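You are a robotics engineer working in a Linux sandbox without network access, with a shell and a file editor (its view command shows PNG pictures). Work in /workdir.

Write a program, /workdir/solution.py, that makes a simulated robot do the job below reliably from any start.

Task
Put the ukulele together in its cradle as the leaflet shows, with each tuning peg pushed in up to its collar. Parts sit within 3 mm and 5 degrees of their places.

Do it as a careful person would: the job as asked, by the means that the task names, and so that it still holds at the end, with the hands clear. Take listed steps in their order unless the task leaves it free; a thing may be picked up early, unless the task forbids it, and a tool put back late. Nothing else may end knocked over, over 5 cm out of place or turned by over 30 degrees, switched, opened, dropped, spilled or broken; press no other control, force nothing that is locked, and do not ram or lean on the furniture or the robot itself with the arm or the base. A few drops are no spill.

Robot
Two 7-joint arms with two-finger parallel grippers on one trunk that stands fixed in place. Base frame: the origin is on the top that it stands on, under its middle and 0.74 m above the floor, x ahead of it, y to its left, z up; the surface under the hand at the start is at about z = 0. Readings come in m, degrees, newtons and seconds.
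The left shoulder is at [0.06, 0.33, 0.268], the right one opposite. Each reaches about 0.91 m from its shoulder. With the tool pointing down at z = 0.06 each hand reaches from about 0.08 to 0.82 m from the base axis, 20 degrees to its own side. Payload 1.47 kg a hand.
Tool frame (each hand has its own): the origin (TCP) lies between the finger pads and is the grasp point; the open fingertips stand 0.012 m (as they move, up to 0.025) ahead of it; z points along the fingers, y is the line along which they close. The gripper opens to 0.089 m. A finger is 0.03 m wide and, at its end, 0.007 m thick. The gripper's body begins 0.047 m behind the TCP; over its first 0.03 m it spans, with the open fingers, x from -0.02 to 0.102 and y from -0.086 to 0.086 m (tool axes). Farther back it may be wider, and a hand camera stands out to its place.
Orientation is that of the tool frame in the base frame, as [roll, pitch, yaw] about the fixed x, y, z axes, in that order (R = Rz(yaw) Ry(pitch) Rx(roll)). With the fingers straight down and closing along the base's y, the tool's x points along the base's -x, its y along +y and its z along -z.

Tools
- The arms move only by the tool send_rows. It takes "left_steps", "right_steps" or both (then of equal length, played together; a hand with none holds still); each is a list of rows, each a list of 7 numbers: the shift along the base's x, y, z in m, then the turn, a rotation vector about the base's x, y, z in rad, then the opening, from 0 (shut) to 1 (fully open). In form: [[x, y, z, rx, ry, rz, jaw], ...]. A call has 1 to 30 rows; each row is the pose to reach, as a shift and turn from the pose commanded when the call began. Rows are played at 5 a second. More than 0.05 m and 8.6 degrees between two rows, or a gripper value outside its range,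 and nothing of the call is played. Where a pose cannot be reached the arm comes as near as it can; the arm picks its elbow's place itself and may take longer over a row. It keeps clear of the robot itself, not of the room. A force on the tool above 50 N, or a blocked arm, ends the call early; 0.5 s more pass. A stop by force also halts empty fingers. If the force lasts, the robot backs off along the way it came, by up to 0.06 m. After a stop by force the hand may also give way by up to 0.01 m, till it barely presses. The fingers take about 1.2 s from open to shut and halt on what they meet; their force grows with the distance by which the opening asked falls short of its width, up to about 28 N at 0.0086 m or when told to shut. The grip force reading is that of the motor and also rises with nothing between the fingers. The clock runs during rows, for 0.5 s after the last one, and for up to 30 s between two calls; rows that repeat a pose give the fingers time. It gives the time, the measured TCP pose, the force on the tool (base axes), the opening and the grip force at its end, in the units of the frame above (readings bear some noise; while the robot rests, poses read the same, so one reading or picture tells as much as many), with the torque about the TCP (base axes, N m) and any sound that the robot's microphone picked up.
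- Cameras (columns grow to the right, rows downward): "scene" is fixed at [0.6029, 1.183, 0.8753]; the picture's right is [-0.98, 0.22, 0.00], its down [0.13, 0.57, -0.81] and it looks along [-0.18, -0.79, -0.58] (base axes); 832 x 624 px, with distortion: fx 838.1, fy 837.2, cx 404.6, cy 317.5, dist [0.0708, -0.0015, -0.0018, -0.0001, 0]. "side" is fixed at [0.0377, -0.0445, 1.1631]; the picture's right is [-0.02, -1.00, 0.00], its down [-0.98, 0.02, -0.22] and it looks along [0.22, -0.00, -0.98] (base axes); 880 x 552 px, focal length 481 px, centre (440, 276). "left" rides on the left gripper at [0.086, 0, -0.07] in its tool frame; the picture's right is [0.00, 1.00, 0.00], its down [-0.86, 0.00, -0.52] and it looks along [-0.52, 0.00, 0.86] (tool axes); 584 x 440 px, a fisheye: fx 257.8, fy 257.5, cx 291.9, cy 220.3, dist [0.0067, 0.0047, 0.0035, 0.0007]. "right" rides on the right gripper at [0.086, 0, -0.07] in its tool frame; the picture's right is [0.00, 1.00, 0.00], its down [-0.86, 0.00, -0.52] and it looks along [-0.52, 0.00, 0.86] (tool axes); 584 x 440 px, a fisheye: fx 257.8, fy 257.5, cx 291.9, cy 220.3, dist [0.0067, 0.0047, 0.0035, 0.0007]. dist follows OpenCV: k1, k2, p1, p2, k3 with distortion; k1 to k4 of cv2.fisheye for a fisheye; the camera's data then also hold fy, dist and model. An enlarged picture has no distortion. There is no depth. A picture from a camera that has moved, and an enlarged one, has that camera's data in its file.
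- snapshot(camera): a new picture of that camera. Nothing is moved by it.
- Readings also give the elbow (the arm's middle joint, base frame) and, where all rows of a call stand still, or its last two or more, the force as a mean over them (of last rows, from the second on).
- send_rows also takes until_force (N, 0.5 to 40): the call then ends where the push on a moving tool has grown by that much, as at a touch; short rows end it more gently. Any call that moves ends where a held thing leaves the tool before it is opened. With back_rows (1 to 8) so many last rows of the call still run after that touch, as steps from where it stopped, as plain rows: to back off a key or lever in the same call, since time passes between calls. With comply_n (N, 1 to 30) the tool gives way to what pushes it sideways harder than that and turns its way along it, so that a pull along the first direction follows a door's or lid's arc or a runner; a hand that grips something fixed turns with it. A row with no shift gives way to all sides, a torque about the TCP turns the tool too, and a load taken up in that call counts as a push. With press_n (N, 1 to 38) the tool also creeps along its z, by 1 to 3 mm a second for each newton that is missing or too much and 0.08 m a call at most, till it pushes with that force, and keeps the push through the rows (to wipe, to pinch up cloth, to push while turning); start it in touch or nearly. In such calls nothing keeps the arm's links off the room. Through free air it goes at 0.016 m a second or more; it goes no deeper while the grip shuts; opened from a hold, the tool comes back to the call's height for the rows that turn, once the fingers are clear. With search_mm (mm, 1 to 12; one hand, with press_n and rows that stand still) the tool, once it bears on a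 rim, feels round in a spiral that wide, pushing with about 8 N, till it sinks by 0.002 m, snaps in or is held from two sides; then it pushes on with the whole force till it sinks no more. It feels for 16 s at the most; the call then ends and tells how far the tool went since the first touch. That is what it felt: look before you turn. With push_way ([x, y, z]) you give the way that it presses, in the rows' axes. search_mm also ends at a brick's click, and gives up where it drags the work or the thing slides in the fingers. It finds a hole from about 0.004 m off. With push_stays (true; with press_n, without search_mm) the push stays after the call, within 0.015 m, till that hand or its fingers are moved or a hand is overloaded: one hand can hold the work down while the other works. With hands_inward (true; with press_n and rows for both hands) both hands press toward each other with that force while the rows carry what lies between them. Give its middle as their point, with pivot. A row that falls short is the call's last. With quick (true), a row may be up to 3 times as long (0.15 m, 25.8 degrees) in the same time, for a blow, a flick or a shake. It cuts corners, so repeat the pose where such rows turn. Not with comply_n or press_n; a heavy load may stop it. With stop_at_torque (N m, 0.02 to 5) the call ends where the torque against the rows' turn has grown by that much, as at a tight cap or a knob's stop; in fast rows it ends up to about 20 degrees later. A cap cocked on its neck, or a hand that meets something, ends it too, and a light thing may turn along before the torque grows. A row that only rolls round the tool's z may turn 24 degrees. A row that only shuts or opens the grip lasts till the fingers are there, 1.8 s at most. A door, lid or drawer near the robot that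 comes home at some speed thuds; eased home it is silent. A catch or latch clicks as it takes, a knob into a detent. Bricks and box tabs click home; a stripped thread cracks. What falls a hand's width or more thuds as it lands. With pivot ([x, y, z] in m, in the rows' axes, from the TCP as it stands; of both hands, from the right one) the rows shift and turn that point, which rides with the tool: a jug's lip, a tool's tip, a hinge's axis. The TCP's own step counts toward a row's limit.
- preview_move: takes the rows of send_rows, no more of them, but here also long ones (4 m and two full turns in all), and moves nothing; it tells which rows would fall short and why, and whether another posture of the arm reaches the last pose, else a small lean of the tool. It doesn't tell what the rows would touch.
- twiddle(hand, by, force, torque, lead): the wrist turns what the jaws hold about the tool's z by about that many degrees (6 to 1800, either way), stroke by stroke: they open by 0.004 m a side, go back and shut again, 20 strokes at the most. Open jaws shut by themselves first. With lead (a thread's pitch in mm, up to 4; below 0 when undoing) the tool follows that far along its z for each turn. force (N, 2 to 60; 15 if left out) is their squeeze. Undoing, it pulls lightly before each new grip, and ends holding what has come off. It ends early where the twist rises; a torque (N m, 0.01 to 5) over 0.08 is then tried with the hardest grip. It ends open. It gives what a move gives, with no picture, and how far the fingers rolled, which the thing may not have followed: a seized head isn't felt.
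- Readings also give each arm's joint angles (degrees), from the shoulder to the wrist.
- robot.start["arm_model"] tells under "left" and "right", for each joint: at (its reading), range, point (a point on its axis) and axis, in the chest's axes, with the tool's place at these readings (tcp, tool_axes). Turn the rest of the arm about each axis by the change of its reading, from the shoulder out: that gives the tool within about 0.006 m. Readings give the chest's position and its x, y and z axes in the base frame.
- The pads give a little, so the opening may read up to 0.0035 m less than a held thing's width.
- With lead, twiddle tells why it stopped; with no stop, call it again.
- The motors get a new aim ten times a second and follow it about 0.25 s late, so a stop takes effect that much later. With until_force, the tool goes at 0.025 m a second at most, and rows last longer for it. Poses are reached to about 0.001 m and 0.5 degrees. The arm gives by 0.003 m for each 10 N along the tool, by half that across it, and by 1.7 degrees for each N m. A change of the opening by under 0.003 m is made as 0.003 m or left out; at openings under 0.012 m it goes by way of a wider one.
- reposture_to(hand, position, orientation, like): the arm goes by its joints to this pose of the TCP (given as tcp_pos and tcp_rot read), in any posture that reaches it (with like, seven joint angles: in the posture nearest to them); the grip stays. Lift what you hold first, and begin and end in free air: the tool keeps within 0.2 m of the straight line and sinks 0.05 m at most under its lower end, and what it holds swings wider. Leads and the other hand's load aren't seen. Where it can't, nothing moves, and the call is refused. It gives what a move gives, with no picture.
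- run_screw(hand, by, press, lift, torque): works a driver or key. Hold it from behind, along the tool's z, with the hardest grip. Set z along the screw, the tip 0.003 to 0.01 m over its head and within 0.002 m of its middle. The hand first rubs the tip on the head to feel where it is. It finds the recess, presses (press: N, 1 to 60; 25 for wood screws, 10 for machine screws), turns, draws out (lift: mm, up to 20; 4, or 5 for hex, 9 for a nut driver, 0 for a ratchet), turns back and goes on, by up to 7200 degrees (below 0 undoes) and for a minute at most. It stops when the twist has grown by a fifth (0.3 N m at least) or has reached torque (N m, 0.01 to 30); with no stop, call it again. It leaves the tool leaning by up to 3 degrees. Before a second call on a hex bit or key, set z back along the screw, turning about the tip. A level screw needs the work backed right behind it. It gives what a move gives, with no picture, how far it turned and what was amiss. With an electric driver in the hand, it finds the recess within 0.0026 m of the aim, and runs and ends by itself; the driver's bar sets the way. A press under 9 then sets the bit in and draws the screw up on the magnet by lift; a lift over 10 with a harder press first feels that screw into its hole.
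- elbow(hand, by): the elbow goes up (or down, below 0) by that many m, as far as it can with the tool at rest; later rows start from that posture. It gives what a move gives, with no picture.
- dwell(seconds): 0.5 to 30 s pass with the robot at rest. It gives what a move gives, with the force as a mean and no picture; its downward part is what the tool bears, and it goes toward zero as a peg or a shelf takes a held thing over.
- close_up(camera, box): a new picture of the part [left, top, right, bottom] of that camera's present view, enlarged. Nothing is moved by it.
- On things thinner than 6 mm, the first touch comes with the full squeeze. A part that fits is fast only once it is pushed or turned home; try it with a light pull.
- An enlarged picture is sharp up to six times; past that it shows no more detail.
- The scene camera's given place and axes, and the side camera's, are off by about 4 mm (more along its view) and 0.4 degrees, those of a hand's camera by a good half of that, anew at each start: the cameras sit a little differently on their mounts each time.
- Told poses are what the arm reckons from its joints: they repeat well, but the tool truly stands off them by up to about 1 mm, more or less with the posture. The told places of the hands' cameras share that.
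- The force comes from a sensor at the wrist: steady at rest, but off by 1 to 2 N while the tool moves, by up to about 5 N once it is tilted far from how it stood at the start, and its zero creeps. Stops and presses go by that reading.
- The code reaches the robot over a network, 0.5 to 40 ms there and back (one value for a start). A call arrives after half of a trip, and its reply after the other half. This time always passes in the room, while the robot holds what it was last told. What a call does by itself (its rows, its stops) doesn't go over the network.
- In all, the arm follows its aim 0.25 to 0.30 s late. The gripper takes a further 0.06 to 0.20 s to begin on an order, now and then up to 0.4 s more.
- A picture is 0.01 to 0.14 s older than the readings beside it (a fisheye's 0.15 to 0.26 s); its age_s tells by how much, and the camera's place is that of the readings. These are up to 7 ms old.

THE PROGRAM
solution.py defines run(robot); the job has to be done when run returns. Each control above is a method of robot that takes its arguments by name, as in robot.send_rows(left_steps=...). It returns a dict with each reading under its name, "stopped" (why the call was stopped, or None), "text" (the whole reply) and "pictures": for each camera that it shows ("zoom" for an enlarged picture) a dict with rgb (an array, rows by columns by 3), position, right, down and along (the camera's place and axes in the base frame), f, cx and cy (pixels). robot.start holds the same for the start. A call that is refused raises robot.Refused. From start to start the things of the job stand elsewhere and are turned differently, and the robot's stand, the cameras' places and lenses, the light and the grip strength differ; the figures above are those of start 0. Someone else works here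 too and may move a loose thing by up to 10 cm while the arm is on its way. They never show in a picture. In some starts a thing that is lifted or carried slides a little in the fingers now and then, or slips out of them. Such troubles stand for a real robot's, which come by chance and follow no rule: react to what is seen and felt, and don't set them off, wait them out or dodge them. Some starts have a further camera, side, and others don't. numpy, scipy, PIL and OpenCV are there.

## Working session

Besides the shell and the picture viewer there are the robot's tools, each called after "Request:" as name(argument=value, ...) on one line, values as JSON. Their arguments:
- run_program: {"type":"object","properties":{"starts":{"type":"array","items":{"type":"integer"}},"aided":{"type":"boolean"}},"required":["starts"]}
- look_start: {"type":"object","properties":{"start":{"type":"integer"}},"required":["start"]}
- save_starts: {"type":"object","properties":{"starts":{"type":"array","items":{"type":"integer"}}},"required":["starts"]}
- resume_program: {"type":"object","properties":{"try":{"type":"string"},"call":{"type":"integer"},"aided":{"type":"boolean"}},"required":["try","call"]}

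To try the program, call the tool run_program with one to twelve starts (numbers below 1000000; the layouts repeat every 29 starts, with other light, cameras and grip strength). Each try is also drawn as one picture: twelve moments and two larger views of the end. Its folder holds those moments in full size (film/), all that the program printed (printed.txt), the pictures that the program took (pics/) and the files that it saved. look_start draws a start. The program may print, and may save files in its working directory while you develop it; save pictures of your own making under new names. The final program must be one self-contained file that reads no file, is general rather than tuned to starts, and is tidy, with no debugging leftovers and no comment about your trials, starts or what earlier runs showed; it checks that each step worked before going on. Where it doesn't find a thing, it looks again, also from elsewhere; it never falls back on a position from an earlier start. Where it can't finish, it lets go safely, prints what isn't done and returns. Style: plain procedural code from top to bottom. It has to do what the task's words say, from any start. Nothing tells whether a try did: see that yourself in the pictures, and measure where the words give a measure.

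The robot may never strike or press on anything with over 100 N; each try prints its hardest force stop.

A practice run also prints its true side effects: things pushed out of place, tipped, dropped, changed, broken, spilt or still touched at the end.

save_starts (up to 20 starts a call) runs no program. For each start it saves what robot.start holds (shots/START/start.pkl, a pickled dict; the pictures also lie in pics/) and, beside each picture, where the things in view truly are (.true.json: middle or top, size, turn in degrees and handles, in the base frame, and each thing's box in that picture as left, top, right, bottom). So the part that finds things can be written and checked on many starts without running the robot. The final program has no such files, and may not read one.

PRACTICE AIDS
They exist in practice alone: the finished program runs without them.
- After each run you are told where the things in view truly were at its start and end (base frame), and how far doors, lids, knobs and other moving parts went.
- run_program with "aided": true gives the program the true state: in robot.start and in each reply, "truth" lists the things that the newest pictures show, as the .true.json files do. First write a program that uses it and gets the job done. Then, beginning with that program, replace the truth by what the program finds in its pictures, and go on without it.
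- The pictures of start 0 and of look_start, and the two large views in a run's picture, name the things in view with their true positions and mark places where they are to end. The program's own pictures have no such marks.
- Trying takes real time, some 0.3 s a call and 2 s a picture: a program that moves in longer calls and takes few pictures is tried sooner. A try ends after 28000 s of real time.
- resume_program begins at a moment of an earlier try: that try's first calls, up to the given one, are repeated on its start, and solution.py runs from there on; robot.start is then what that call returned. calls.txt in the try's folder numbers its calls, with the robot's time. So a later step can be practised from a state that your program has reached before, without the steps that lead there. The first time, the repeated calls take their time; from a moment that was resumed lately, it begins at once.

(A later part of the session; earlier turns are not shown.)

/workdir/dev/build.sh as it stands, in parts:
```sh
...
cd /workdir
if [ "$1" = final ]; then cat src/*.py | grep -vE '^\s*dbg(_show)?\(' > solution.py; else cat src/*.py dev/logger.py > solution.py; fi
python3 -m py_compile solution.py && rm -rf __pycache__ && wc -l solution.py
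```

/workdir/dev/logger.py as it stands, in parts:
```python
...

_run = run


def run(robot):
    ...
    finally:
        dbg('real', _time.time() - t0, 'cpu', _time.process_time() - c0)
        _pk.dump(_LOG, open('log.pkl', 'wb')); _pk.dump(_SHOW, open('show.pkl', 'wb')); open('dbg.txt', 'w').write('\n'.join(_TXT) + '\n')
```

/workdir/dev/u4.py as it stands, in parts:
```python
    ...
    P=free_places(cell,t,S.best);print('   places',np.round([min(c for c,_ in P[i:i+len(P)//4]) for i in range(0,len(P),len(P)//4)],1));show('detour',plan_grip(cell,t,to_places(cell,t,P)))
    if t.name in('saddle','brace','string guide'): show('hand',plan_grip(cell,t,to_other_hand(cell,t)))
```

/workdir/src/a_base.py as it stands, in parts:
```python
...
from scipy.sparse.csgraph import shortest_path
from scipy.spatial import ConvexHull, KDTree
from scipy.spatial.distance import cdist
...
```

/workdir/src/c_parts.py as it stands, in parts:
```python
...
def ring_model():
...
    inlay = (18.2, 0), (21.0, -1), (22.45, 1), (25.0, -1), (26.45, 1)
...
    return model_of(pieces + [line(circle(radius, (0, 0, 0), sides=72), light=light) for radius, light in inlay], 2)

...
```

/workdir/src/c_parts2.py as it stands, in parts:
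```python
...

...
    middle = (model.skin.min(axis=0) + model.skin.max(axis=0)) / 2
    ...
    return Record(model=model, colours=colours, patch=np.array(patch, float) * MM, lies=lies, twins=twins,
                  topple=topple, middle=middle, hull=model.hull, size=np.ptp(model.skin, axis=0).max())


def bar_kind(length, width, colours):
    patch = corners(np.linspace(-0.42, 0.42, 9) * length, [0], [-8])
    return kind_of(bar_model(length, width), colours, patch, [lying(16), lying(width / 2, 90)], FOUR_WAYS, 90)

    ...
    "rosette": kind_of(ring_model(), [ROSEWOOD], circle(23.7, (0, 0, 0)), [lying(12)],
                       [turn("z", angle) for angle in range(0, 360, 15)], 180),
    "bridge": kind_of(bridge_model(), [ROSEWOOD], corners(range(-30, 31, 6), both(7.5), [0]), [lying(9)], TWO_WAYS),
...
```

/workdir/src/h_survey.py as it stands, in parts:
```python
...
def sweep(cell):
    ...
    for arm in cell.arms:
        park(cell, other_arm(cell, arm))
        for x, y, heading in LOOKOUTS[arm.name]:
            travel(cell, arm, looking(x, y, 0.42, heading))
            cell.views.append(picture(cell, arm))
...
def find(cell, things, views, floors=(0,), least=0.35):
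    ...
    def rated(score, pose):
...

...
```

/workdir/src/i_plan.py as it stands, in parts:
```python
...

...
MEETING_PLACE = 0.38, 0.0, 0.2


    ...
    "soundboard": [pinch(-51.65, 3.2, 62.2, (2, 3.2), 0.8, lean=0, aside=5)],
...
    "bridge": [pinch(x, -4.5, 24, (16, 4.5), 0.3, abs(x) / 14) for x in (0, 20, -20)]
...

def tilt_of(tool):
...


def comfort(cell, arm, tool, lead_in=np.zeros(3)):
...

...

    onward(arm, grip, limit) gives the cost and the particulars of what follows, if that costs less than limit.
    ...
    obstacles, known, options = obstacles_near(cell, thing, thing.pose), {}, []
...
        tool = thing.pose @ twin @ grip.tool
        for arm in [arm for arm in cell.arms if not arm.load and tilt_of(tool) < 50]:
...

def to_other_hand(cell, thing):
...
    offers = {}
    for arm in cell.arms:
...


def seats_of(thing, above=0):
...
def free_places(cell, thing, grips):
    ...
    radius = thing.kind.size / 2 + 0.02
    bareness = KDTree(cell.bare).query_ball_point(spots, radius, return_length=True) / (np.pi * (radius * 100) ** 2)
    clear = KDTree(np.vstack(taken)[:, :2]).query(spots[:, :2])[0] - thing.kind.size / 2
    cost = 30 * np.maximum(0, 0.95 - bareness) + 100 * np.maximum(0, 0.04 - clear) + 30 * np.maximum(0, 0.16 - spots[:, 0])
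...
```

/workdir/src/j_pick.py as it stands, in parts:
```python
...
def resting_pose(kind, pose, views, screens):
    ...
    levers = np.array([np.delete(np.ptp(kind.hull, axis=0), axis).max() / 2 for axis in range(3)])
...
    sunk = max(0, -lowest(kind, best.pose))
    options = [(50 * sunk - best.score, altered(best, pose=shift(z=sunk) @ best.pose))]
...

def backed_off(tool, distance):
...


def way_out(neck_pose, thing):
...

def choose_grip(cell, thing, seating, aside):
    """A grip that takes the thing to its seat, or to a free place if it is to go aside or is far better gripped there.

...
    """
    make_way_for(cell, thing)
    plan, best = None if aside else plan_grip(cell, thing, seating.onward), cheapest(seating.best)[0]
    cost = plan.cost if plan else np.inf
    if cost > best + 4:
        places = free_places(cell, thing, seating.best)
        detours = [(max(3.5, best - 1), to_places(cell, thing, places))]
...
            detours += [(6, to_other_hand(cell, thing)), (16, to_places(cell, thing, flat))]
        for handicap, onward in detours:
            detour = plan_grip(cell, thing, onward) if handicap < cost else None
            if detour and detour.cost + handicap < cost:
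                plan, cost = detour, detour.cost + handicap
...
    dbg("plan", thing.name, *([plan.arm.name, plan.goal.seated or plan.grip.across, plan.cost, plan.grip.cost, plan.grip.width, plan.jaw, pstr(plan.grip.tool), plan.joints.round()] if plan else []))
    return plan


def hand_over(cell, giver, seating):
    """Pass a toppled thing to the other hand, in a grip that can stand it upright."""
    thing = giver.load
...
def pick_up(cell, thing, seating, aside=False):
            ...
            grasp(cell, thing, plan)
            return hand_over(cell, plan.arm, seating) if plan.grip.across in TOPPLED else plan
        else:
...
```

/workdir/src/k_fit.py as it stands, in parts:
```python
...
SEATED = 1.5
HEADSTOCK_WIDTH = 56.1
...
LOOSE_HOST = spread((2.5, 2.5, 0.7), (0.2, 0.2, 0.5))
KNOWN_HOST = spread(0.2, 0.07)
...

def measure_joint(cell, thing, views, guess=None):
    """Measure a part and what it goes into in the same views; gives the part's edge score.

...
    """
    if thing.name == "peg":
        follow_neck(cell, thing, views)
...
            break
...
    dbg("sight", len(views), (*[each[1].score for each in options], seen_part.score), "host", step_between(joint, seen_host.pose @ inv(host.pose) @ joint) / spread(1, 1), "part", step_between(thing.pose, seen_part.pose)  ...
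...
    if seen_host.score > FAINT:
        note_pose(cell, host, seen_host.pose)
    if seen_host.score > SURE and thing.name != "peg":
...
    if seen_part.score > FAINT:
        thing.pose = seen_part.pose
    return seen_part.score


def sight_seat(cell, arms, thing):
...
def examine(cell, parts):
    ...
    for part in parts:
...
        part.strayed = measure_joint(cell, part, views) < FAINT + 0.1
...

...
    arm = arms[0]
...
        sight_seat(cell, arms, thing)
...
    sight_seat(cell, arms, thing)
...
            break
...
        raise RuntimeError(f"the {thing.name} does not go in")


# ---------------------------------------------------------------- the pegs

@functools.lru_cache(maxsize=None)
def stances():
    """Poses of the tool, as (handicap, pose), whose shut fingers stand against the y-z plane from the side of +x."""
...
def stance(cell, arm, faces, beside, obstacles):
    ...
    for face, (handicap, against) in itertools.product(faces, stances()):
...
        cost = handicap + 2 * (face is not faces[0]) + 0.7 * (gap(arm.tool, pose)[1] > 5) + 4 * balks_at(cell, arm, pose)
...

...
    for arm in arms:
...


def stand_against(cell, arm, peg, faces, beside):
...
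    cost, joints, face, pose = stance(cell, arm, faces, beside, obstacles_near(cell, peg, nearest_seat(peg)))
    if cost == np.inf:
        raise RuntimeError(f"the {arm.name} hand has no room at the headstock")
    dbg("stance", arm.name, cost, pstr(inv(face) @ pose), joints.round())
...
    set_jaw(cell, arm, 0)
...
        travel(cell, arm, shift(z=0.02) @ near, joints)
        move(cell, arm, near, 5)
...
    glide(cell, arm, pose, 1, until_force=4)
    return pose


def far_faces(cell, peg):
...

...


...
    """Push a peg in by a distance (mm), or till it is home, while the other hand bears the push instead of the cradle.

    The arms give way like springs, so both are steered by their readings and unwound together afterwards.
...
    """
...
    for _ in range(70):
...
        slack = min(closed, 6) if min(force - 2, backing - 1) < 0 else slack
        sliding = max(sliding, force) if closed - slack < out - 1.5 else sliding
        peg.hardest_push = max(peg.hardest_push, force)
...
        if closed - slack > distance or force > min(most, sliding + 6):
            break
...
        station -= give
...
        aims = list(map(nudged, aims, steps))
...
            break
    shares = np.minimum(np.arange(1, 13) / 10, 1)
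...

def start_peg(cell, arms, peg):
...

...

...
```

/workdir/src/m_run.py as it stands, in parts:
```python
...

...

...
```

```bash
cd /workdir/dev; cat > e1.py <<'E'
from ed import *
# overturned rosette
sub('''    return model_of(pieces + [line(circle(radius, (0, 0, 0), sides=72), light=light) for radius, light in inlay], 2)''',
'''    pieces.append(line(circle(18.2, (0, 0, -12), sides=72), -UP))
    return model_of(pieces + [line(circle(radius, (0, 0, 0), sides=72), light=light) for radius, light in inlay], 2)''')
sub('turned([(22.5, -12), (22.5, -4)], sides=72)','turned([(22.5, -10), (22.5, -4)], sides=72)')
sub('''def kind_of(model, colours, patch, lies, twins=ONE_WAY):
    """A kind of thing: its colours and where they show, how it may lie, and the turns that leave it the same."""''',
'''def kind_of(model, colours, patch, lies, twins=ONE_WAY, topple=0):
    """A kind of thing: its colours and where they show, how it may lie, the turns that leave it the same,
    and how far it rolls when it topples."""''')
sub('''                  middle=middle, hull=model.hull,
                  size=''','''                  topple=topple, middle=middle, hull=model.hull, size=''')
sub('lying(width / 2, 90)], FOUR_WAYS)','lying(width / 2, 90)], FOUR_WAYS, 90)')
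sub('for angle in range(0, 360, 15)]),','for angle in range(0, 360, 15)], 180),')
sub('''    best, = refit([guess_of(kind.model, pose, spread(3, np.maximum(2.5, 3 * MM / levers / DEG)), middle)], views, screens)
''','''    doubt = spread(3, np.maximum(2.5, 3 * MM / levers / DEG))
    best, = refit([guess_of(kind.model, pose, doubt, middle)], views, screens)
    if kind.topple and best.score < SURE:
        toppled = middle @ turn("x", kind.topple) @ shift(*-kind.middle)
        toppled, = refit([guess_of(kind.model, toppled, doubt, middle)], views, screens)
        best = toppled if toppled.score > best.score + 0.1 else best
''')
sub('''# The closing line of a pinch across a part's sides, across its ends, and across its top and bottom edges.
CLOSINGS = {"sides": np.eye(4), "ends": turn("z", 90), "edges": turn("x", 90)}
MEETING_PLACE = 0.38, 0.0, 0.2
BARS = "brace", "saddle", "string guide"
''','''# How the fingers stand to pinch a part across its sides or its ends, and, once it has toppled, its edges or its foot.
CLOSINGS = {"sides": np.eye(4), "ends": turn("z", 90), "edges": turn("x", 90), "foot": turn("x", 180)}
TOPPLED = "edges", "foot"
MEETING_PLACE = 0.38, 0.0, 0.2
''')
sub('''    "rosette": [pinch(0, -3, 57.8, (3, 3), 0.8, aside=5)],''',
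'''    "rosette": [pinch(0, -3, 57.8, (3, 3), 0.8, aside=5), pinch(0, -1.5, 57.8, (3, 1.5), 0.7, 3, lean=0, aside=0),
                pinch(0, -7.5, 45, (3, 2.5), 0.6, 0, "foot", lean=15, aside=0)],''')
fn('tilt_of','''
def tilt_of(tool):
    """How far the tool leans from pointing down; high above the table, it may lie level at no cost."""
    return max(0, np.arccos(np.clip(-tool[2, 2], -1, 1)) / DEG - 90 * (tool[2, 3] > 0.15))
''')
fn('to_other_hand','''
def to_other_hand(cell, thing):
    """An onward step for plan_grip: to hold out a toppled thing, so that the other hand can take it from its top."""
    offers = {}
    for arm in cell.arms:
        roll = thing.kind.topple / 2 * np.sign(arm.shoulder[1])
        pose = shift(*MEETING_PLACE) @ turn("x", roll) @ shift(*-thing.kind.middle)
        offers[arm.name] = to_places(cell, thing, [(0, pose @ twin) for twin in thing.kind.twins])
    return lambda arm, grip, limit: offers[arm.name](arm, grip, limit) if grip.across in TOPPLED else (limit, None)
''')
sub('''def plan_grip(cell, thing, onward=lambda arm, grip, limit: (0, True)):
    """The cheapest way to pick the thing up, or None.
''','''def plan_grip(cell, thing, onward=lambda arm, grip, limit: (0, True), rocks=(0,)):
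    """The cheapest way to pick the thing up, or None; the shutting fingers may rock it by one of some angles.
''')
sub('''    for twin, grip in itertools.product(thing.kind.twins, grips_for(thing.name)):
''','''    twins = [shift(*thing.kind.middle) @ turn("x", rock) @ shift(*-thing.kind.middle) @ twin
             for rock in rocks for twin in thing.kind.twins]
    for twin, grip in itertools.product(twins, grips_for(thing.name)):
''')
fn('choose_grip','''
def choose_grip(cell, thing, seating, aside):
    """A grip that takes the thing to its seat, or to a free place if it is to go aside or is far better gripped there.

    A toppled thing goes to the other hand instead, if need be by way of a free place.
    """
    make_way_for(cell, thing)
    plan, best = None if aside else plan_grip(cell, thing, seating.onward), cheapest(seating.best)[0]
    cost = plan.cost if plan else np.inf
    if cost > best + 4:
        places = free_places(cell, thing, seating.best)
        detours = [(max(3.5, best - 1), to_places(cell, thing, places))]
        if thing.kind.topple and max((thing.pose @ twin)[2, 2] for twin in thing.kind.twins) < 0.5:
            flat = [(0, lying_flat(thing.kind, pose @ turn("x", thing.kind.topple))) for _, pose in places]
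            detours += [(6, to_other_hand(cell, thing)), (16, to_places(cell, thing, flat))]
        for handicap, onward in detours:
            detour = plan_grip(cell, thing, onward) if handicap < cost else None
            if detour and detour.cost + handicap < cost:
                plan, cost = detour, detour.cost + handicap
        plan = plan or plan_grip(cell, thing, detours[-1][1], (-24, -12, 12, 24))
    dbg("plan", thing.name, *([plan.arm.name, plan.goal.seated or plan.grip.across, plan.cost, plan.grip.cost, plan.grip.width, plan.jaw, pstr(plan.grip.tool), plan.joints.round()] if plan else []))
    return plan
''')
sub('"""Pass a bar to the other hand,','"""Pass a toppled thing to the other hand,')
sub('if plan.grip.across == "edges" else plan','if plan.grip.across in TOPPLED else plan')
fn('backed_off','''
def backed_off(tool, distance):
    """The tool drawn back; unless it lies level, as nearly upward as its fingers can pass what is between them."""
    way = unit(UP - tool[:3, 1] * tool[2, 1]) if tool[2, 2] < -0.4 else -tool[:3, 2]
    return shift(*distance * way) @ tool
''')
# misses, memory
sub('return 0.1 * misses_at(cell, first.name, apply(pose, kind.middle)) - score, pose','return 0.1 * min(misses_at(cell, first.name, apply(pose, kind.middle)), 2.5) - score, pose')
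sub('''    park(cell, other_arm(cell, arm))
    for _, pose in stops:''','''    park(cell, other_arm(cell, arm))
    del cell.views[sum(map(len, LOOKOUTS.values())):-9]
    for _, pose in stops:''')
sub('bareness = np.sum(cdist(spots, cell.bare) < radius, axis=1) /','bareness = KDTree(cell.bare).query_ball_point(spots, radius, return_length=True) /')
sub('clear = cdist(spots[:, :2], np.vstack(taken)[:, :2]).min(axis=1) -','clear = KDTree(np.vstack(taken)[:, :2]).query(spots[:, :2])[0] -')
sub('import ConvexHull','import ConvexHull, KDTree')
# host lock
fn('measure_joint','''
def measure_joint(cell, thing, views, guess=None):
    """Measure a part and what it goes into in the same views; gives the part's edge score.

    A host that was seen well before the part hid it keeps its place, unless another one fits clearly better.
    """
    if thing.name == "peg":
        follow_neck(cell, thing, views)
    host, joint = thing.host, shift(*apply(nearest_seat(thing), thing.joints).mean(axis=0))
    guess, screens, options = guess or guess_of(thing.kind.model, thing.pose, spread(2.5, 3)), screens_for(cell, thing, host), []
    for handicap, doubt in [(0, KNOWN_HOST)] * thing.host_known + [(0.08, LOOSE_HOST)]:
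        seen_host, seen_part = refit([guess_of(host.kind.model, host.pose, doubt, joint), guess], views, screens)
        options.append((handicap - max(seen_host.score, SURE - 0.1), seen_host, seen_part))
        if seen_host.score > 0.7:
            break
    _, seen_host, seen_part = cheapest(options)
    dbg("sight", len(views), (*[each[1].score for each in options], seen_part.score), "host", step_between(joint, seen_host.pose @ inv(host.pose) @ joint) / spread(1, 1), "part", step_between(thing.pose, seen_part.pose) / spread(1, 1))
    dbg_show("host", views, seen_host.model, seen_host.pose, screens)
    dbg_show("part", views, seen_part.model, seen_part.pose, screens)
    if seen_host.score > FAINT:
        note_pose(cell, host, seen_host.pose)
    if seen_host.score > SURE and thing.name != "peg":
        thing.host_known = True
    if seen_part.score > FAINT:
        thing.pose = seen_part.pose
    return seen_part.score
''')
sub('part.host_doubt = LOOSE_HOST','part.host_known = False')
sub('part.workers, part.host_doubt = [plan.arm, other_arm(cell, plan.arm)], LOOSE_HOST','part.workers, part.host_known = [plan.arm, other_arm(cell, plan.arm)], False')
# rosette
sub('''            if thing.drop and still_out(thing) < enough:
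                return
''','')
sub('''

# ---------------------------------------------------------------- the pegs
''','''

def centre_over(cell, arms, thing):
    """Hold a loosely fitting part in the mouth of its hole, clear of the wall all round, so that it sinks in by itself."""
    arm = arms[0]
    for out in thing.depth + 12, thing.depth + 4:
        move(cell, arm, tool_at(arm, out), 5)
        sight_seat(cell, arms, thing)
    glide(cell, arm, tool_at(arm, thing.drop), 0.7, until_force=3)
    sight_seat(cell, arms, thing)
    for nudge in range(30):
        if off_line(thing) < 0.1 + 0.006 * nudge:
            break
        step = 0.4 * step_between(arm.tool, tool_at(arm, thing.drop)) + cell.chance.normal(0, spread(0.08, 0.04))
        send(cell, arm, [step, step])
    dbg("centred", nudge, step_between(nearest_seat(thing), thing.pose) / spread(1, 1))
    if off_line(thing) > 1 or still_out(thing) > thing.depth - 0.5:
        raise RuntimeError(f"the {thing.name} does not go in")


# ---------------------------------------------------------------- the pegs
''')
sub('''            lower_in(cell, part.workers, part)
''','''            (centre_over if part.drop else lower_in)(cell, part.workers, part)
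''')
sub('shift_mm(45.16, 0, 4), 8, 3.5,','shift_mm(45.16, 0, 4), 8, 6,')
# pegs
fn('stand_against','''
def stand_back(cell, arms):
    """Take the hands off the faces that they stand against, so that they do not drag the neck along as they leave."""
    steps = [np.outer(np.minimum(np.arange(1, 8) / 5, 1), np.r_[arm.way_back, 0, 0, 0]) for arm in arms]
    for arm in arms:
        arm.way_back = np.zeros(3)
    if np.any(steps):
        send(cell, arms[0], *steps)


def stand_against(cell, arm, peg, faces, beside):
    """Stand shut fingers lightly against one of some faces; gives the pose that the tool aimed at."""
    cost, joints, face, pose = stance(cell, arm, faces, beside, obstacles_near(cell, peg, nearest_seat(peg)))
    if cost == np.inf:
        raise RuntimeError(f"the {arm.name} hand has no room at the headstock")
    dbg("stance", arm.name, cost, pstr(inv(face) @ pose), joints.round())
    near = shift(*face[:3, 0] * STAND_OFF) @ pose
    set_jaw(cell, arm, 0)
    if np.any(np.greater(gap(arm.tool, near), (6, 4))):
        travel(cell, arm, shift(z=0.02) @ near, joints)
        move(cell, arm, near, 5)
    arm.way_back = face[:3, 0] * STAND_OFF
    glide(cell, arm, pose, 1, until_force=4)
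    return pose
''')
sub('pose, near = face @ against, face @ shift(0.007) @ against','pose, near = face @ against, face @ shift(STAND_OFF) @ against')
sub('HEADSTOCK_WIDTH = 56.1\n','HEADSTOCK_WIDTH = 56.1\nSTAND_OFF = 0.007\n')
fn('squeeze','''
def beyond(values, band):
    """By how much the values lie outside a band round zero."""
    return values - np.clip(values, -band, band)


def squeeze(cell, arms, peg, distance, most, post=None):
    """Push a peg in by a distance (mm), or till it is home, while the other hand bears the push instead of the cradle.

    The arms give way like springs, so both are steered by their readings and unwound together afterwards.
    If the backing hand has a post, the hands first carry the headstock till it stands there.
    """
    push, starts, rests = np.r_[way_in(peg), 0, 0, 0], [arm.aim for arm in arms], [arm.force for arm in arms]
    aims, yielded, out, slack, station, sliding = starts, np.zeros((2, 6)), still_out(peg), 0, 0, peg.hardest_push
    for _ in range(70):
        gone = np.array([step_between(start, arm.tool) for start, arm in zip(starts, arms)])
        felt = np.pad(np.subtract([arm.force for arm in arms], rests), ((0, 0), (0, 3)))
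        closed, force, backing = (gone[0] - gone[1]) @ push / MM, -felt[0] @ push, felt[1] @ push
        slack = min(closed, 6) if min(force - 2, backing - 1) < 0 else slack
        sliding = max(sliding, force) if closed - slack < out - 1.5 else sliding
        peg.hardest_push = max(peg.hardest_push, force)
        dbg("squeeze", closed - slack, force, backing, gone[1, :3] / MM, felt[:, 1:3].ravel())
        if closed - slack > distance or force > min(most, sliding + 6):
            break
        give = 0.4 * np.clip(beyond(force - backing, 0.7), *both(3.5)) * (abs(station) < 8)
        station -= give
        yielded = np.clip(yielded + 0.2 * MM * beyond(felt - np.outer(felt @ push, push), 1.2), *both(1.5 * MM))
        wanted = np.outer([closed + station, station], push * MM) + yielded
        steps = np.outer([1.4 - give, -0.4], push * MM) + 0.6 * (wanted - gone)
        aims = list(map(nudged, aims, steps))
        if send(cell, arms[0], *[np.outer([0.5, 1], step) for step in steps]):
            aims, post = [arm.tool for arm in arms], None
            break
    shares = np.minimum(np.arange(1, 13) / 10, 1)
    if post is not None:
        step = np.clip(step_between(arms[1].tool, post), *both(spread((6, 6, 0), 0)))
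        aims = [nudged(aim, step) for aim in aims]
        send(cell, arms[0], np.outer(shares, step), np.outer(shares, step))
        dbg("carried", step[:2] / MM, arms[0].force, arms[1].force)
    send(cell, arms[0], *[np.outer(shares, step_between(aim, arm.tool)) for aim, arm in zip(aims, arms)])
    dbg("unwound", arms[0].force, arms[1].force)
''')
sub('squeeze(cell, arm, peg, 7, 25)','squeeze(cell, arms, peg, 7, 25)')
fn('press_home','''
def press_home(cell, arms, peg):
    """Push a started peg home by the end of its button, between the shut fingers of both hands.

    Before they let go, the hands bring the neck back in line with the cradle.
    """
    (arm, backer), neck = arms, peg.host
    end = neck.pose @ peg.seat @ shift(peg.kind.hull[:, 0].min() - still_out(peg) * MM) @ turn("z", 180)
    crept = neck.pose[:3, 0] * (step_between(final_pose(neck), neck.pose)[:3] @ neck.pose[:3, 0])
    stand_back(cell, arms)
    stand_against(cell, arm, peg, [end], backer.joints)
    post = stand_against(cell, backer, peg, far_faces(cell, peg), arm.joints)
    squeeze(cell, arms, peg, still_out(peg) + 5, 40, shift(*-beyond(crept, MM)) @ post)
    note_pose(cell, neck, final_pose(neck))
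    peg.pose = nearest_seat(peg)
    stand_back(cell, arms)
    for each in arms:
        move(cell, each, shift(z=0.04) @ each.tool)
''')
sub('jaw=FULL_OPENING, load=None, table=None))','jaw=FULL_OPENING, load=None, table=None,\n                           way_back=np.zeros(3)))')
sub('''and raise both arms."""
''','''and raise both arms."""
    stand_back(cell, cell.arms)
''')
sub('''def fetch(cell, part):
    """Pick a part up in a grip that seats it, if need be by way of a free place on the table."""
''','''def take_handiest(cell, part):
    """Of several like parts that lie loose, let this one be that which is easiest to get at."""
    like, options = [other for other in named(cell, part.name) if not (other.fitted or at_hole(other))], []
    if len(like) > 1:
        for other in like:
            make_way_for(cell, other)
            plan = plan_grip(cell, other)
            options.append(((plan.cost if plan else 20) + 5 * misses_at(cell, other.name, centre_of(other)), other))
        _, handiest = cheapest(options)
        part.pose, handiest.pose = handiest.pose, part.pose


def fetch(cell, part):
    """Pick a part up in a grip that seats it, if need be by way of a free place on the table."""
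    take_handiest(cell, part)
''')
E
python e1.py; cat > u8.py <<'E'
from u4 import *
import mock,show
G=dict(vars(mock))
for f in sorted(glob.glob('/workdir/src/[e-z]*.py')): exec(compile(open(f).read(),f,'exec'),G)
K=KINDS['rosette'];print(K.middle)
ims=[]
for s in 172,167,171,170:
  for e in [e for e in show.entries(24,s) if e.name=='rosette' and e.tag in('closer','locate')][:5]:
    V=e.views();r=G['resting_pose'](K,e.pose,V,e.screens);print(s,e.call,e.tag,round(r.score,2),pstr(r.pose))
    if e.tag=='closer' and not ims: ims=[show.draw(v,[(K.model,r.pose)]) for v in V]
show.sheet(ims,3,450)
E
python u8.py
```

```text
[ 0.     0.    -0.006]
172 222 locate 0.87 [353.29, -231.35, 11.79][0.0, -0.04, 9.2]
172 355 locate 0.91 [156.47, -88.4, 11.94][0.09, 0.13, -164.86]
172 1257 locate 0.91 [323.84, 154.87, 75.74][-0.25, 8.94, -103.39]
172 1297 closer 0.57 [292.09, 138.39, 63.17][-179.36, -0.23, 14.73]
172 1349 closer 0.57 [292.14, 138.28, 63.18][179.67, 0.22, 12.51]
167 320 locate 0.84 [304.69, -557.69, 11.37][0.08, 0.03, 0.67]
171 372 locate 0.91 [175.52, -326.85, 11.33][0.05, 0.03, 13.39]
171 399 locate 0.83 [500.47, 420.59, 11.13][0.0, -0.01, -166.04]
171 1712 locate 0.93 [323.52, 102.72, 74.27][0.19, 0.23, 105.96]
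170 362 locate 0.81 [532.46, -334.23, 12.08][0.02, 0.05, 3.09]
170 1333 locate 0.92 [266.68, 87.55, 73.22][-0.33, 14.55, -45.59]
```

View /workdir/tmp/a.png

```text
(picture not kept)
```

```bash
cd /workdir/dev; cat > e1.py <<'E'
from ed import *
sub('''    pieces = [turned([(28.8, -4), (28.8, 0)], sides=72), turned([(22.5, -10), (22.5, -4)], sides=72)]
''','''    pieces = [turned([(28.8, -4), (28.8, 0)], sides=72), turned([(20.5, -12), (22.5, -10), (22.5, -4)], drawn=False),
              line(circle(18.2, (0, 0, -12), sides=72), -UP)]
''')
sub('''    pieces.append(line(circle(18.2, (0, 0, -12), sides=72), -UP))
''','')
E
python e1.py; python u8.py | cut -c1-70; cat mock_extra.py; cat > u9.py <<'E'
import sys;W=sys.argv[1];sys.argv.append('-v')
from u4 import *
import mock
if W=='ring':
    cell,t=state(27,12-1);t=cell.parts[3];t.fitted=False;t.pose=shift(.292,.138,.0632)@turn('x',180)
if W=='ring2':
    cell,t=state(2,3);t.pose=shift(.45,-.25,0)@turn('x',180)
if W=='brace':
    cell,t=state(5,0);t.pose=shift(.163,-.382,.016)@turn('z',84)
if W=='sunk':
    cell,t=state(20,11);t=cell.parts[3];t.fitted=False;t.pose=shift(0,-.005,0)@t.pose
t0=time.time();persevere(cell,install,t);print(time.time()-t0)
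E
for w in ring brace; do python u9.py $w > /tmp/$w.txt 2>&1 & done; wait; for w in ring2 sunk; do python u9.py $w > /tmp/$w.txt 2>&1 & done; wait; for w in ring brace ring2 sunk; do echo $w; sed 's/\.0\([] ]\)/\1/g' /tmp/$w.txt | cut -c1-130 | tail -12; done
```

```text
[ 0.     0.    -0.006]
172 222 locate 0.87 [353.29, -231.35, 11.79][0.0, -0.04, 9.2]
172 355 locate 0.91 [156.47, -88.4, 11.94][0.09, 0.13, -164.86]
172 1257 locate 0.91 [323.84, 154.87, 75.74][-0.25, 8.94, -103.42]
172 1297 closer 0.69 [292.07, 138.4, 63.25][-179.63, 0.11, 7.84]
172 1349 closer 0.68 [292.14, 138.26, 63.23][-179.94, 0.11, 19.98]
167 320 locate 0.84 [304.69, -557.69, 11.37][0.08, 0.03, 0.67]
171 372 locate 0.91 [175.52, -326.85, 11.33][0.05, 0.03, 13.39]
171 399 locate 0.83 [500.47, 420.59, 11.13][0.0, -0.01, -166.04]
171 1712 locate 0.93 [323.52, 102.72, 74.27][0.19, 0.22, 105.95]
170 362 locate 0.81 [532.46, -334.23, 12.08][0.02, 0.05, 3.09]
170 1333 locate 0.92 [266.68, 87.55, 73.22][-0.33, 14.55, -45.59]
def follow_neck(*a): pass
def measure_joint(cell,thing,views,guess=None):
    return 1
def find_again(cell,thing): thing.strayed=False
_release=release
def release(cell,arm):
    t=arm.load;_release(cell,arm)
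    if t.name!='peg' and gap(nearest_seat(t),t.pose)[0]<6: t.pose=nearest_seat(t)
ring
grasped 57.8 57.8 [0.0, 0.0, 0]
held 1 [-0.0, 0.0, 0.0, -0.0, -0.0, 0]
centred 0 [0.0, 0.0, 6.0, -0.0, -0.0, -0]
RESULT rosette 6 [0.0, 0.0, 6.0, 0.0, -0.0, -0]
TROUBLE the rosette is not home @ install
Traceback (most recent call last):
  File "/workdir/dev/u9.py", line 12, in <module>
    t0=time.time();persevere(cell,install,t);print(time.time()-t0)
                   ~~~~~~~~~^^^^^^^^^^^^^^^^
  File "/workdir/src/m_run.py", line 136, in persevere
    raise RuntimeError(last_trouble)
RuntimeError: the rosette is not home
brace
grasped 10 10 [0.0, 0.0, 0]
held 1 [0.0, 0.0, 0.0, 0.0, 0.0, 0]
plan brace left True 3.41 1.17 10 19 [0.0, 0.0, 10.8][180.0, 0.0, -0] [79.0, 26.0, 2.0, 118.0, -1.0, 36.0, -128]
plan brace left True 3.41 1.17 10 19 [0.0, 0.0, 10.8][180.0, 0.0, -0] [79.0, 26.0, 2.0, 118.0, -1.0, 36.0, -128]
grasped 10 10 [0.0, 0.0, 0]
held 1 [0.0, 0.0, 0.0, -0.0, 0.0, -0]
fed 8.5 of 13 [0.0, 0.0, 8.5, -0.0, 0.0, -0]
seen 8.5 [0.0, 0.0, 8.5, -0.0, 0.0, -0]
fed 0 of 13 [0.0, 0.0, 0.0, -0.0, 0.0, -0]
seen 0 [0.0, 0.0, 0.0, -0.0, 0.0, -0]
RESULT brace 0 [0.0, 0.0, 0.0, 0.0, 0.0, 0]
12.324029922485352
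ring2
grasped 57.8 57.8 [0.0, 0.0, 0]
held 1 [-0.0, -0.0, 0.0, -0.0, 0.0, 0]
centred 0 [0.0, 0.0, 6.0, -0.0, 0.0, 0]
RESULT rosette 6 [-0.0, 0.0, 6.0, -0.0, 0.0, 0]
TROUBLE the rosette is not home @ install
Traceback (most recent call last):
  File "/workdir/dev/u9.py", line 12, in <module>
    t0=time.time();persevere(cell,install,t);print(time.time()-t0)
                   ~~~~~~~~~^^^^^^^^^^^^^^^^
  File "/workdir/src/m_run.py", line 136, in persevere
    raise RuntimeError(last_trouble)
RuntimeError: the rosette is not home
sunk
grasped 57.8 57.8 [0.0, 0.0, 0]
held 1 [-0.0, -0.0, 0.0, 0.0, -0.0, -0]
centred 0 [0.0, 0.0, 6.0, -0.0, -0.0, -0]
RESULT rosette 6 [0.0, -0.0, 6.0, 0.0, -0.0, -0]
TROUBLE the rosette is not home @ install
Traceback (most recent call last):
  File "/workdir/dev/u9.py", line 12, in <module>
    t0=time.time();persevere(cell,install,t);print(time.time()-t0)
                   ~~~~~~~~~^^^^^^^^^^^^^^^^
  File "/workdir/src/m_run.py", line 136, in persevere
    raise RuntimeError(last_trouble)
RuntimeError: the rosette is not home
```

```bash
cd /workdir/dev; cat > e1.py <<'E'
from ed import *
sub('''        release(cell, plan.arm)
        sight_seat(cell, part.workers, part)
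''','''        release(cell, plan.arm)
        part.pose = shift_mm(z=-part.drop) @ part.pose
        sight_seat(cell, part.workers, part)
''')
E
python e1.py; sed -i 's/\[0\]<6: t.pose/[0]<3: t.pose/' mock_extra.py
for w in ring brace; do python u9.py $w > /tmp/$w.txt 2>&1 & done; wait; for w in ring2 sunk; do python u9.py $w > /tmp/$w.txt 2>&1 & done; wait; for w in ring brace ring2 sunk; do echo $w; grep -v "^grasped\|^held\|^fed\|^seen" /tmp/$w.txt | uniq | sed 's/,//g;s/\.0\([] ]\)/\1/g' | cut -c1-130 | tail -9; done; bash mk.sh 1 22 2>&1 | cut -c1-400
```

```text
ring
plan rosette right foot 4.33 0.18 45 54 [5.4 -0 -27.67][-0 -15 0] [60 31 3 95 -1 68 4]
plan rosette right foot 3.93 0.18 45 54 [5.4 -0 -27.67][-0 -15 0] [60 31 3 95 -1 68 4]
plan rosette left sides 7.58 0 57.8 66.8 [0 0 15.24][180 0 180] [-76 98 74 156 -23 9 20]
plan rosette left True 2.91 0 57.8 66.8 [0 0 15.24][180 0 180] [78 21 0 126 -0 32 -132]
centred 0 [0 0 6 -0 -0 0]
RESULT rosette 0 [0 0 0 0 0 0]
68.07717609405518
brace
plan brace left sides 9 2.21 10 19 [-7.22 0 18.95][180 -15 -0] [57 64 29 62 2 53 -24]
plan brace left sides 8.6 2.21 10 19 [7.22 0 18.95][180 -15 180] [57 64 29 62 2 53 -24]
plan brace left True 3.41 1.17 10 19 [0 0 10.8][180 0 -0] [79 26 2 118 -1 36 -128]
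RESULT brace 0 [0 0 0 0 0 0]
13.055200815200806
ring2
plan rosette left foot 3.69 0 45 54 [-5.2 -0 -26.9][-0 15 0] [47 51 10 81 3 37 -40]
plan rosette left foot 3.29 0 45 54 [-5.2 -0 -26.9][-0 15 0] [47 51 10 81 3 37 -40]
plan rosette right sides 7.31 0.2 57.8 66.8 [-4.78 0 14.85][180 15 180] [-45 23 59 138 75 71 -72]
plan rosette right True 0.99 0 57.8 66.8 [0 0 15.24][180 0 -0] [4 16 0 135 -0 29 4]
centred 0 [0 0 6 -0 0 0]
RESULT rosette 0 [-0 0 0 -0 0 0]
44.2255916595459
sunk
plan rosette right True 4.82 3 57.8 66.8 [0 0 18.24][180 0 -0] [62 11 1 130 -0 40 -12]
plan rosette right True 4.42 3 57.8 66.8 [0 0 18.24][180 0 -0] [62 11 1 130 -0 40 -12]
centred 0 [-0 0 6 0 0 -0]
RESULT rosette 0 [0 0 0 0 -0 0]
47.31407165527344


                                                                                                                ^^^^^^^
                                                                                                                ^^^^^^^
    def squeeze(cell,arm,peg,distance,most): glide(cell,arm,shift(*way_in(peg)*min(distance,still_out(peg))*MM)@arm.aim)
    def squeeze(cell,arm,peg,distance,most): glide(cell,arm,shift(*way_in(peg)*min(distance,still_out(peg))*MM)@arm.aim)
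    squeeze(cell, arms, peg, 7, 25)
    squeeze(cell, arms, peg, 7, 25)
    start_peg(cell, part.workers, part)
    start_peg(cell, part.workers, part)
    ~~~~~~~^^^^^^^^^^^^^^^^^^^^^^^^
    ~~~~~~~^^^^^^^^^^^^^^^^^^^^^^^^
    ~~~~~~~~~^^^^^^^^^^^^^^^^^^^^^^^^^^
    ~~~~~~~~~^^^^^^^^^^^^^^^^^^^^^^^^^^
  File "/workdir/dev/mock.py", line 75, in squeeze
  File "/workdir/dev/mock.py", line 75, in squeeze
  File "/workdir/src/k_fit.py", line 301, in start_peg
  File "/workdir/src/k_fit.py", line 301, in start_peg
AttributeError: 'list' object has no attribute 'aim'
AttributeError: 'list' object has no attribute 'aim'
e "/workdir/src/m_run.py", line 110, in install
e "/workdir/src/m_run.py", line 110, in install
1 91s 432 bra:l5 ros:l*s2 nec:l2 sou:l5 ros:l2 bri:r3 sad:r*e4 sad:l*s11 sad:l5 str:l9 fre:r4 peg:r*e8 peg:l9 /r9
22 93s 433 bra:l4 bri:l*s3 sad:l*s6 nec:l2 sou:l4 ros:r3 bri:l4 sad:l5 str:l*e12 str:l4 fre:r4 peg:l*e6 peg:l8 /r9
```

```bash
cd /workdir/dev; sed -i 's/def squeeze(cell,arm,peg,distance,most): glide(cell,arm,shift(\*way_in(peg)\*min(distance,still_out(peg))\*MM)@arm.aim)/def squeeze(cell,arms,peg,distance,most,post=None): glide(cell,arms[0],shift(*way_in(peg)*min(distance,still_out(peg))*MM)@arms[0].aim)/' mock.py; cat > u10.py <<'E'
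from u4 import *
cell,t=state(27,3)
for P in (0.38,0,.2),(.38,0,.28),(.45,0,.25),(.45,0,.32),(.5,0,.28):
  for a in cell.arms:
    s=np.sign(a.shoulder[1])
    print(P,a.name[0],*['%.0f'%min(9,comfort(cell,a,shift(*P)@turn('x',-90*s)@turn('z',r)@POINTING_DOWN@shift(z=-.02))[0]) for r in range(0,360,15)],'|',*['%.0f'%min(9,comfort(cell,a,shift(*P)@turn('x',-45*s)@turn('z',r)@POINTING_DOWN@shift(z=-.02))[0]) for r in (0,180)])
E
python u10.py
```

```text
(0.38, 0, 0.2) l 6 5 4 4 4 4 4 4 6 4 4 4 6 4 4 4 6 4 4 4 6 4 4 4 | 9 2
(0.38, 0, 0.2) r 6 5 6 7 6 5 6 7 6 5 6 7 6 5 6 7 6 5 6 9 9 9 6 7 | 9 2
(0.38, 0, 0.28) l 4 9 9 4 4 9 9 4 4 9 9 4 4 9 9 4 4 9 9 5 5 9 9 4 | 2 1
(0.38, 0, 0.28) r 6 6 5 5 6 6 5 5 6 6 5 5 6 6 5 5 6 6 5 5 9 9 9 6 | 3 1
(0.45, 0, 0.25) l 9 4 4 4 4 4 4 4 9 4 4 4 9 4 4 4 9 4 4 4 9 4 4 4 | 2 1
(0.45, 0, 0.25) r 9 7 6 7 9 7 6 7 9 7 6 7 9 7 6 7 9 7 6 7 9 9 9 8 | 9 1
(0.45, 0, 0.32) l 3 3 4 4 4 3 9 6 3 3 9 6 3 3 9 6 3 3 9 6 3 3 9 6 | 2 1
(0.45, 0, 0.32) r 9 6 9 7 9 6 9 7 9 6 9 7 9 6 9 7 9 6 9 7 9 9 9 7 | 2 1
(0.5, 0, 0.28) l 3 4 3 3 3 3 3 9 3 3 3 9 3 3 3 9 3 3 3 9 3 3 3 9 | 2 2
(0.5, 0, 0.28) r 9 6 5 6 9 6 5 6 9 6 5 6 9 6 5 6 9 6 5 6 9 8 9 7 | 3 2
```

```bash
cd /workdir/dev; python - <<'E'
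s=open('logger.py').read()
s=s.replace('''_run = run
''','''_STATES = {}
_install = install


def install(cell, part):
    _STATES[len(_LOG) - 1] = _pk.dumps(dict(things=[{k: getattr(t, k) for k in ('pose', 'strayed', 'fitted', 'home', 'hardest_push') if hasattr(t, k)} for t in cell.things],
        arms=[dict(mount=a.mount, table=a.table, jaw=a.jaw) for a in cell.arms], cell=dict(near=cell.near, far=cell.far, bare=cell.bare.astype('f4'))))
    return _install(cell, part)


_run = run
''')
s=s.replace("_pk.dump(_SHOW, open('show.pkl', 'wb'));","_pk.dump(_SHOW, open('show.pkl', 'wb')); _pk.dump(_STATES, open('states.pkl', 'wb'));")
s=s.replace("'cpu', _time.process_time() - c0)","'cpu', _time.process_time() - c0, 'MB', __import__('resource').getrusage(0).ru_maxrss // 1024)")
open('logger.py','w').write(s)
E
bash mk.sh 22 6 2>&1 | cut -c1-400; bash build.sh; cp -r ../src ../tmp/src_026; python -c "
import sys;sys.path.insert(0,'/workdir');import solution"; df -h /workdir | tail -1
```

```text
6 178s 740 bra:l4 nec:l2 sou:r*s5 sou:r0 ros:r0 bri:r8 sad:r7 str:l5 fre:r4 peg:l*e7 peg:l9 /r9 /r5 peg:r*e8 peg:l9 /r8 peg:r*s6 peg:l5 /r6 peg:l*e8 peg:r6
22 140s 754 bra:l4 bri:l*s3 sad:l*s6 nec:l2 sou:l4 ros:r3 bri:l4 sad:l5 str:l*e12 str:l4 fre:r4 peg:l*e6 peg:l8 /r9 /r5 peg:l*e8 peg:l9 /r8 peg:r*e9 peg:r5 peg:r*e9 peg:r5
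2299 solution.py
/dev/vda        252G  5.6G   76G   7% /
```

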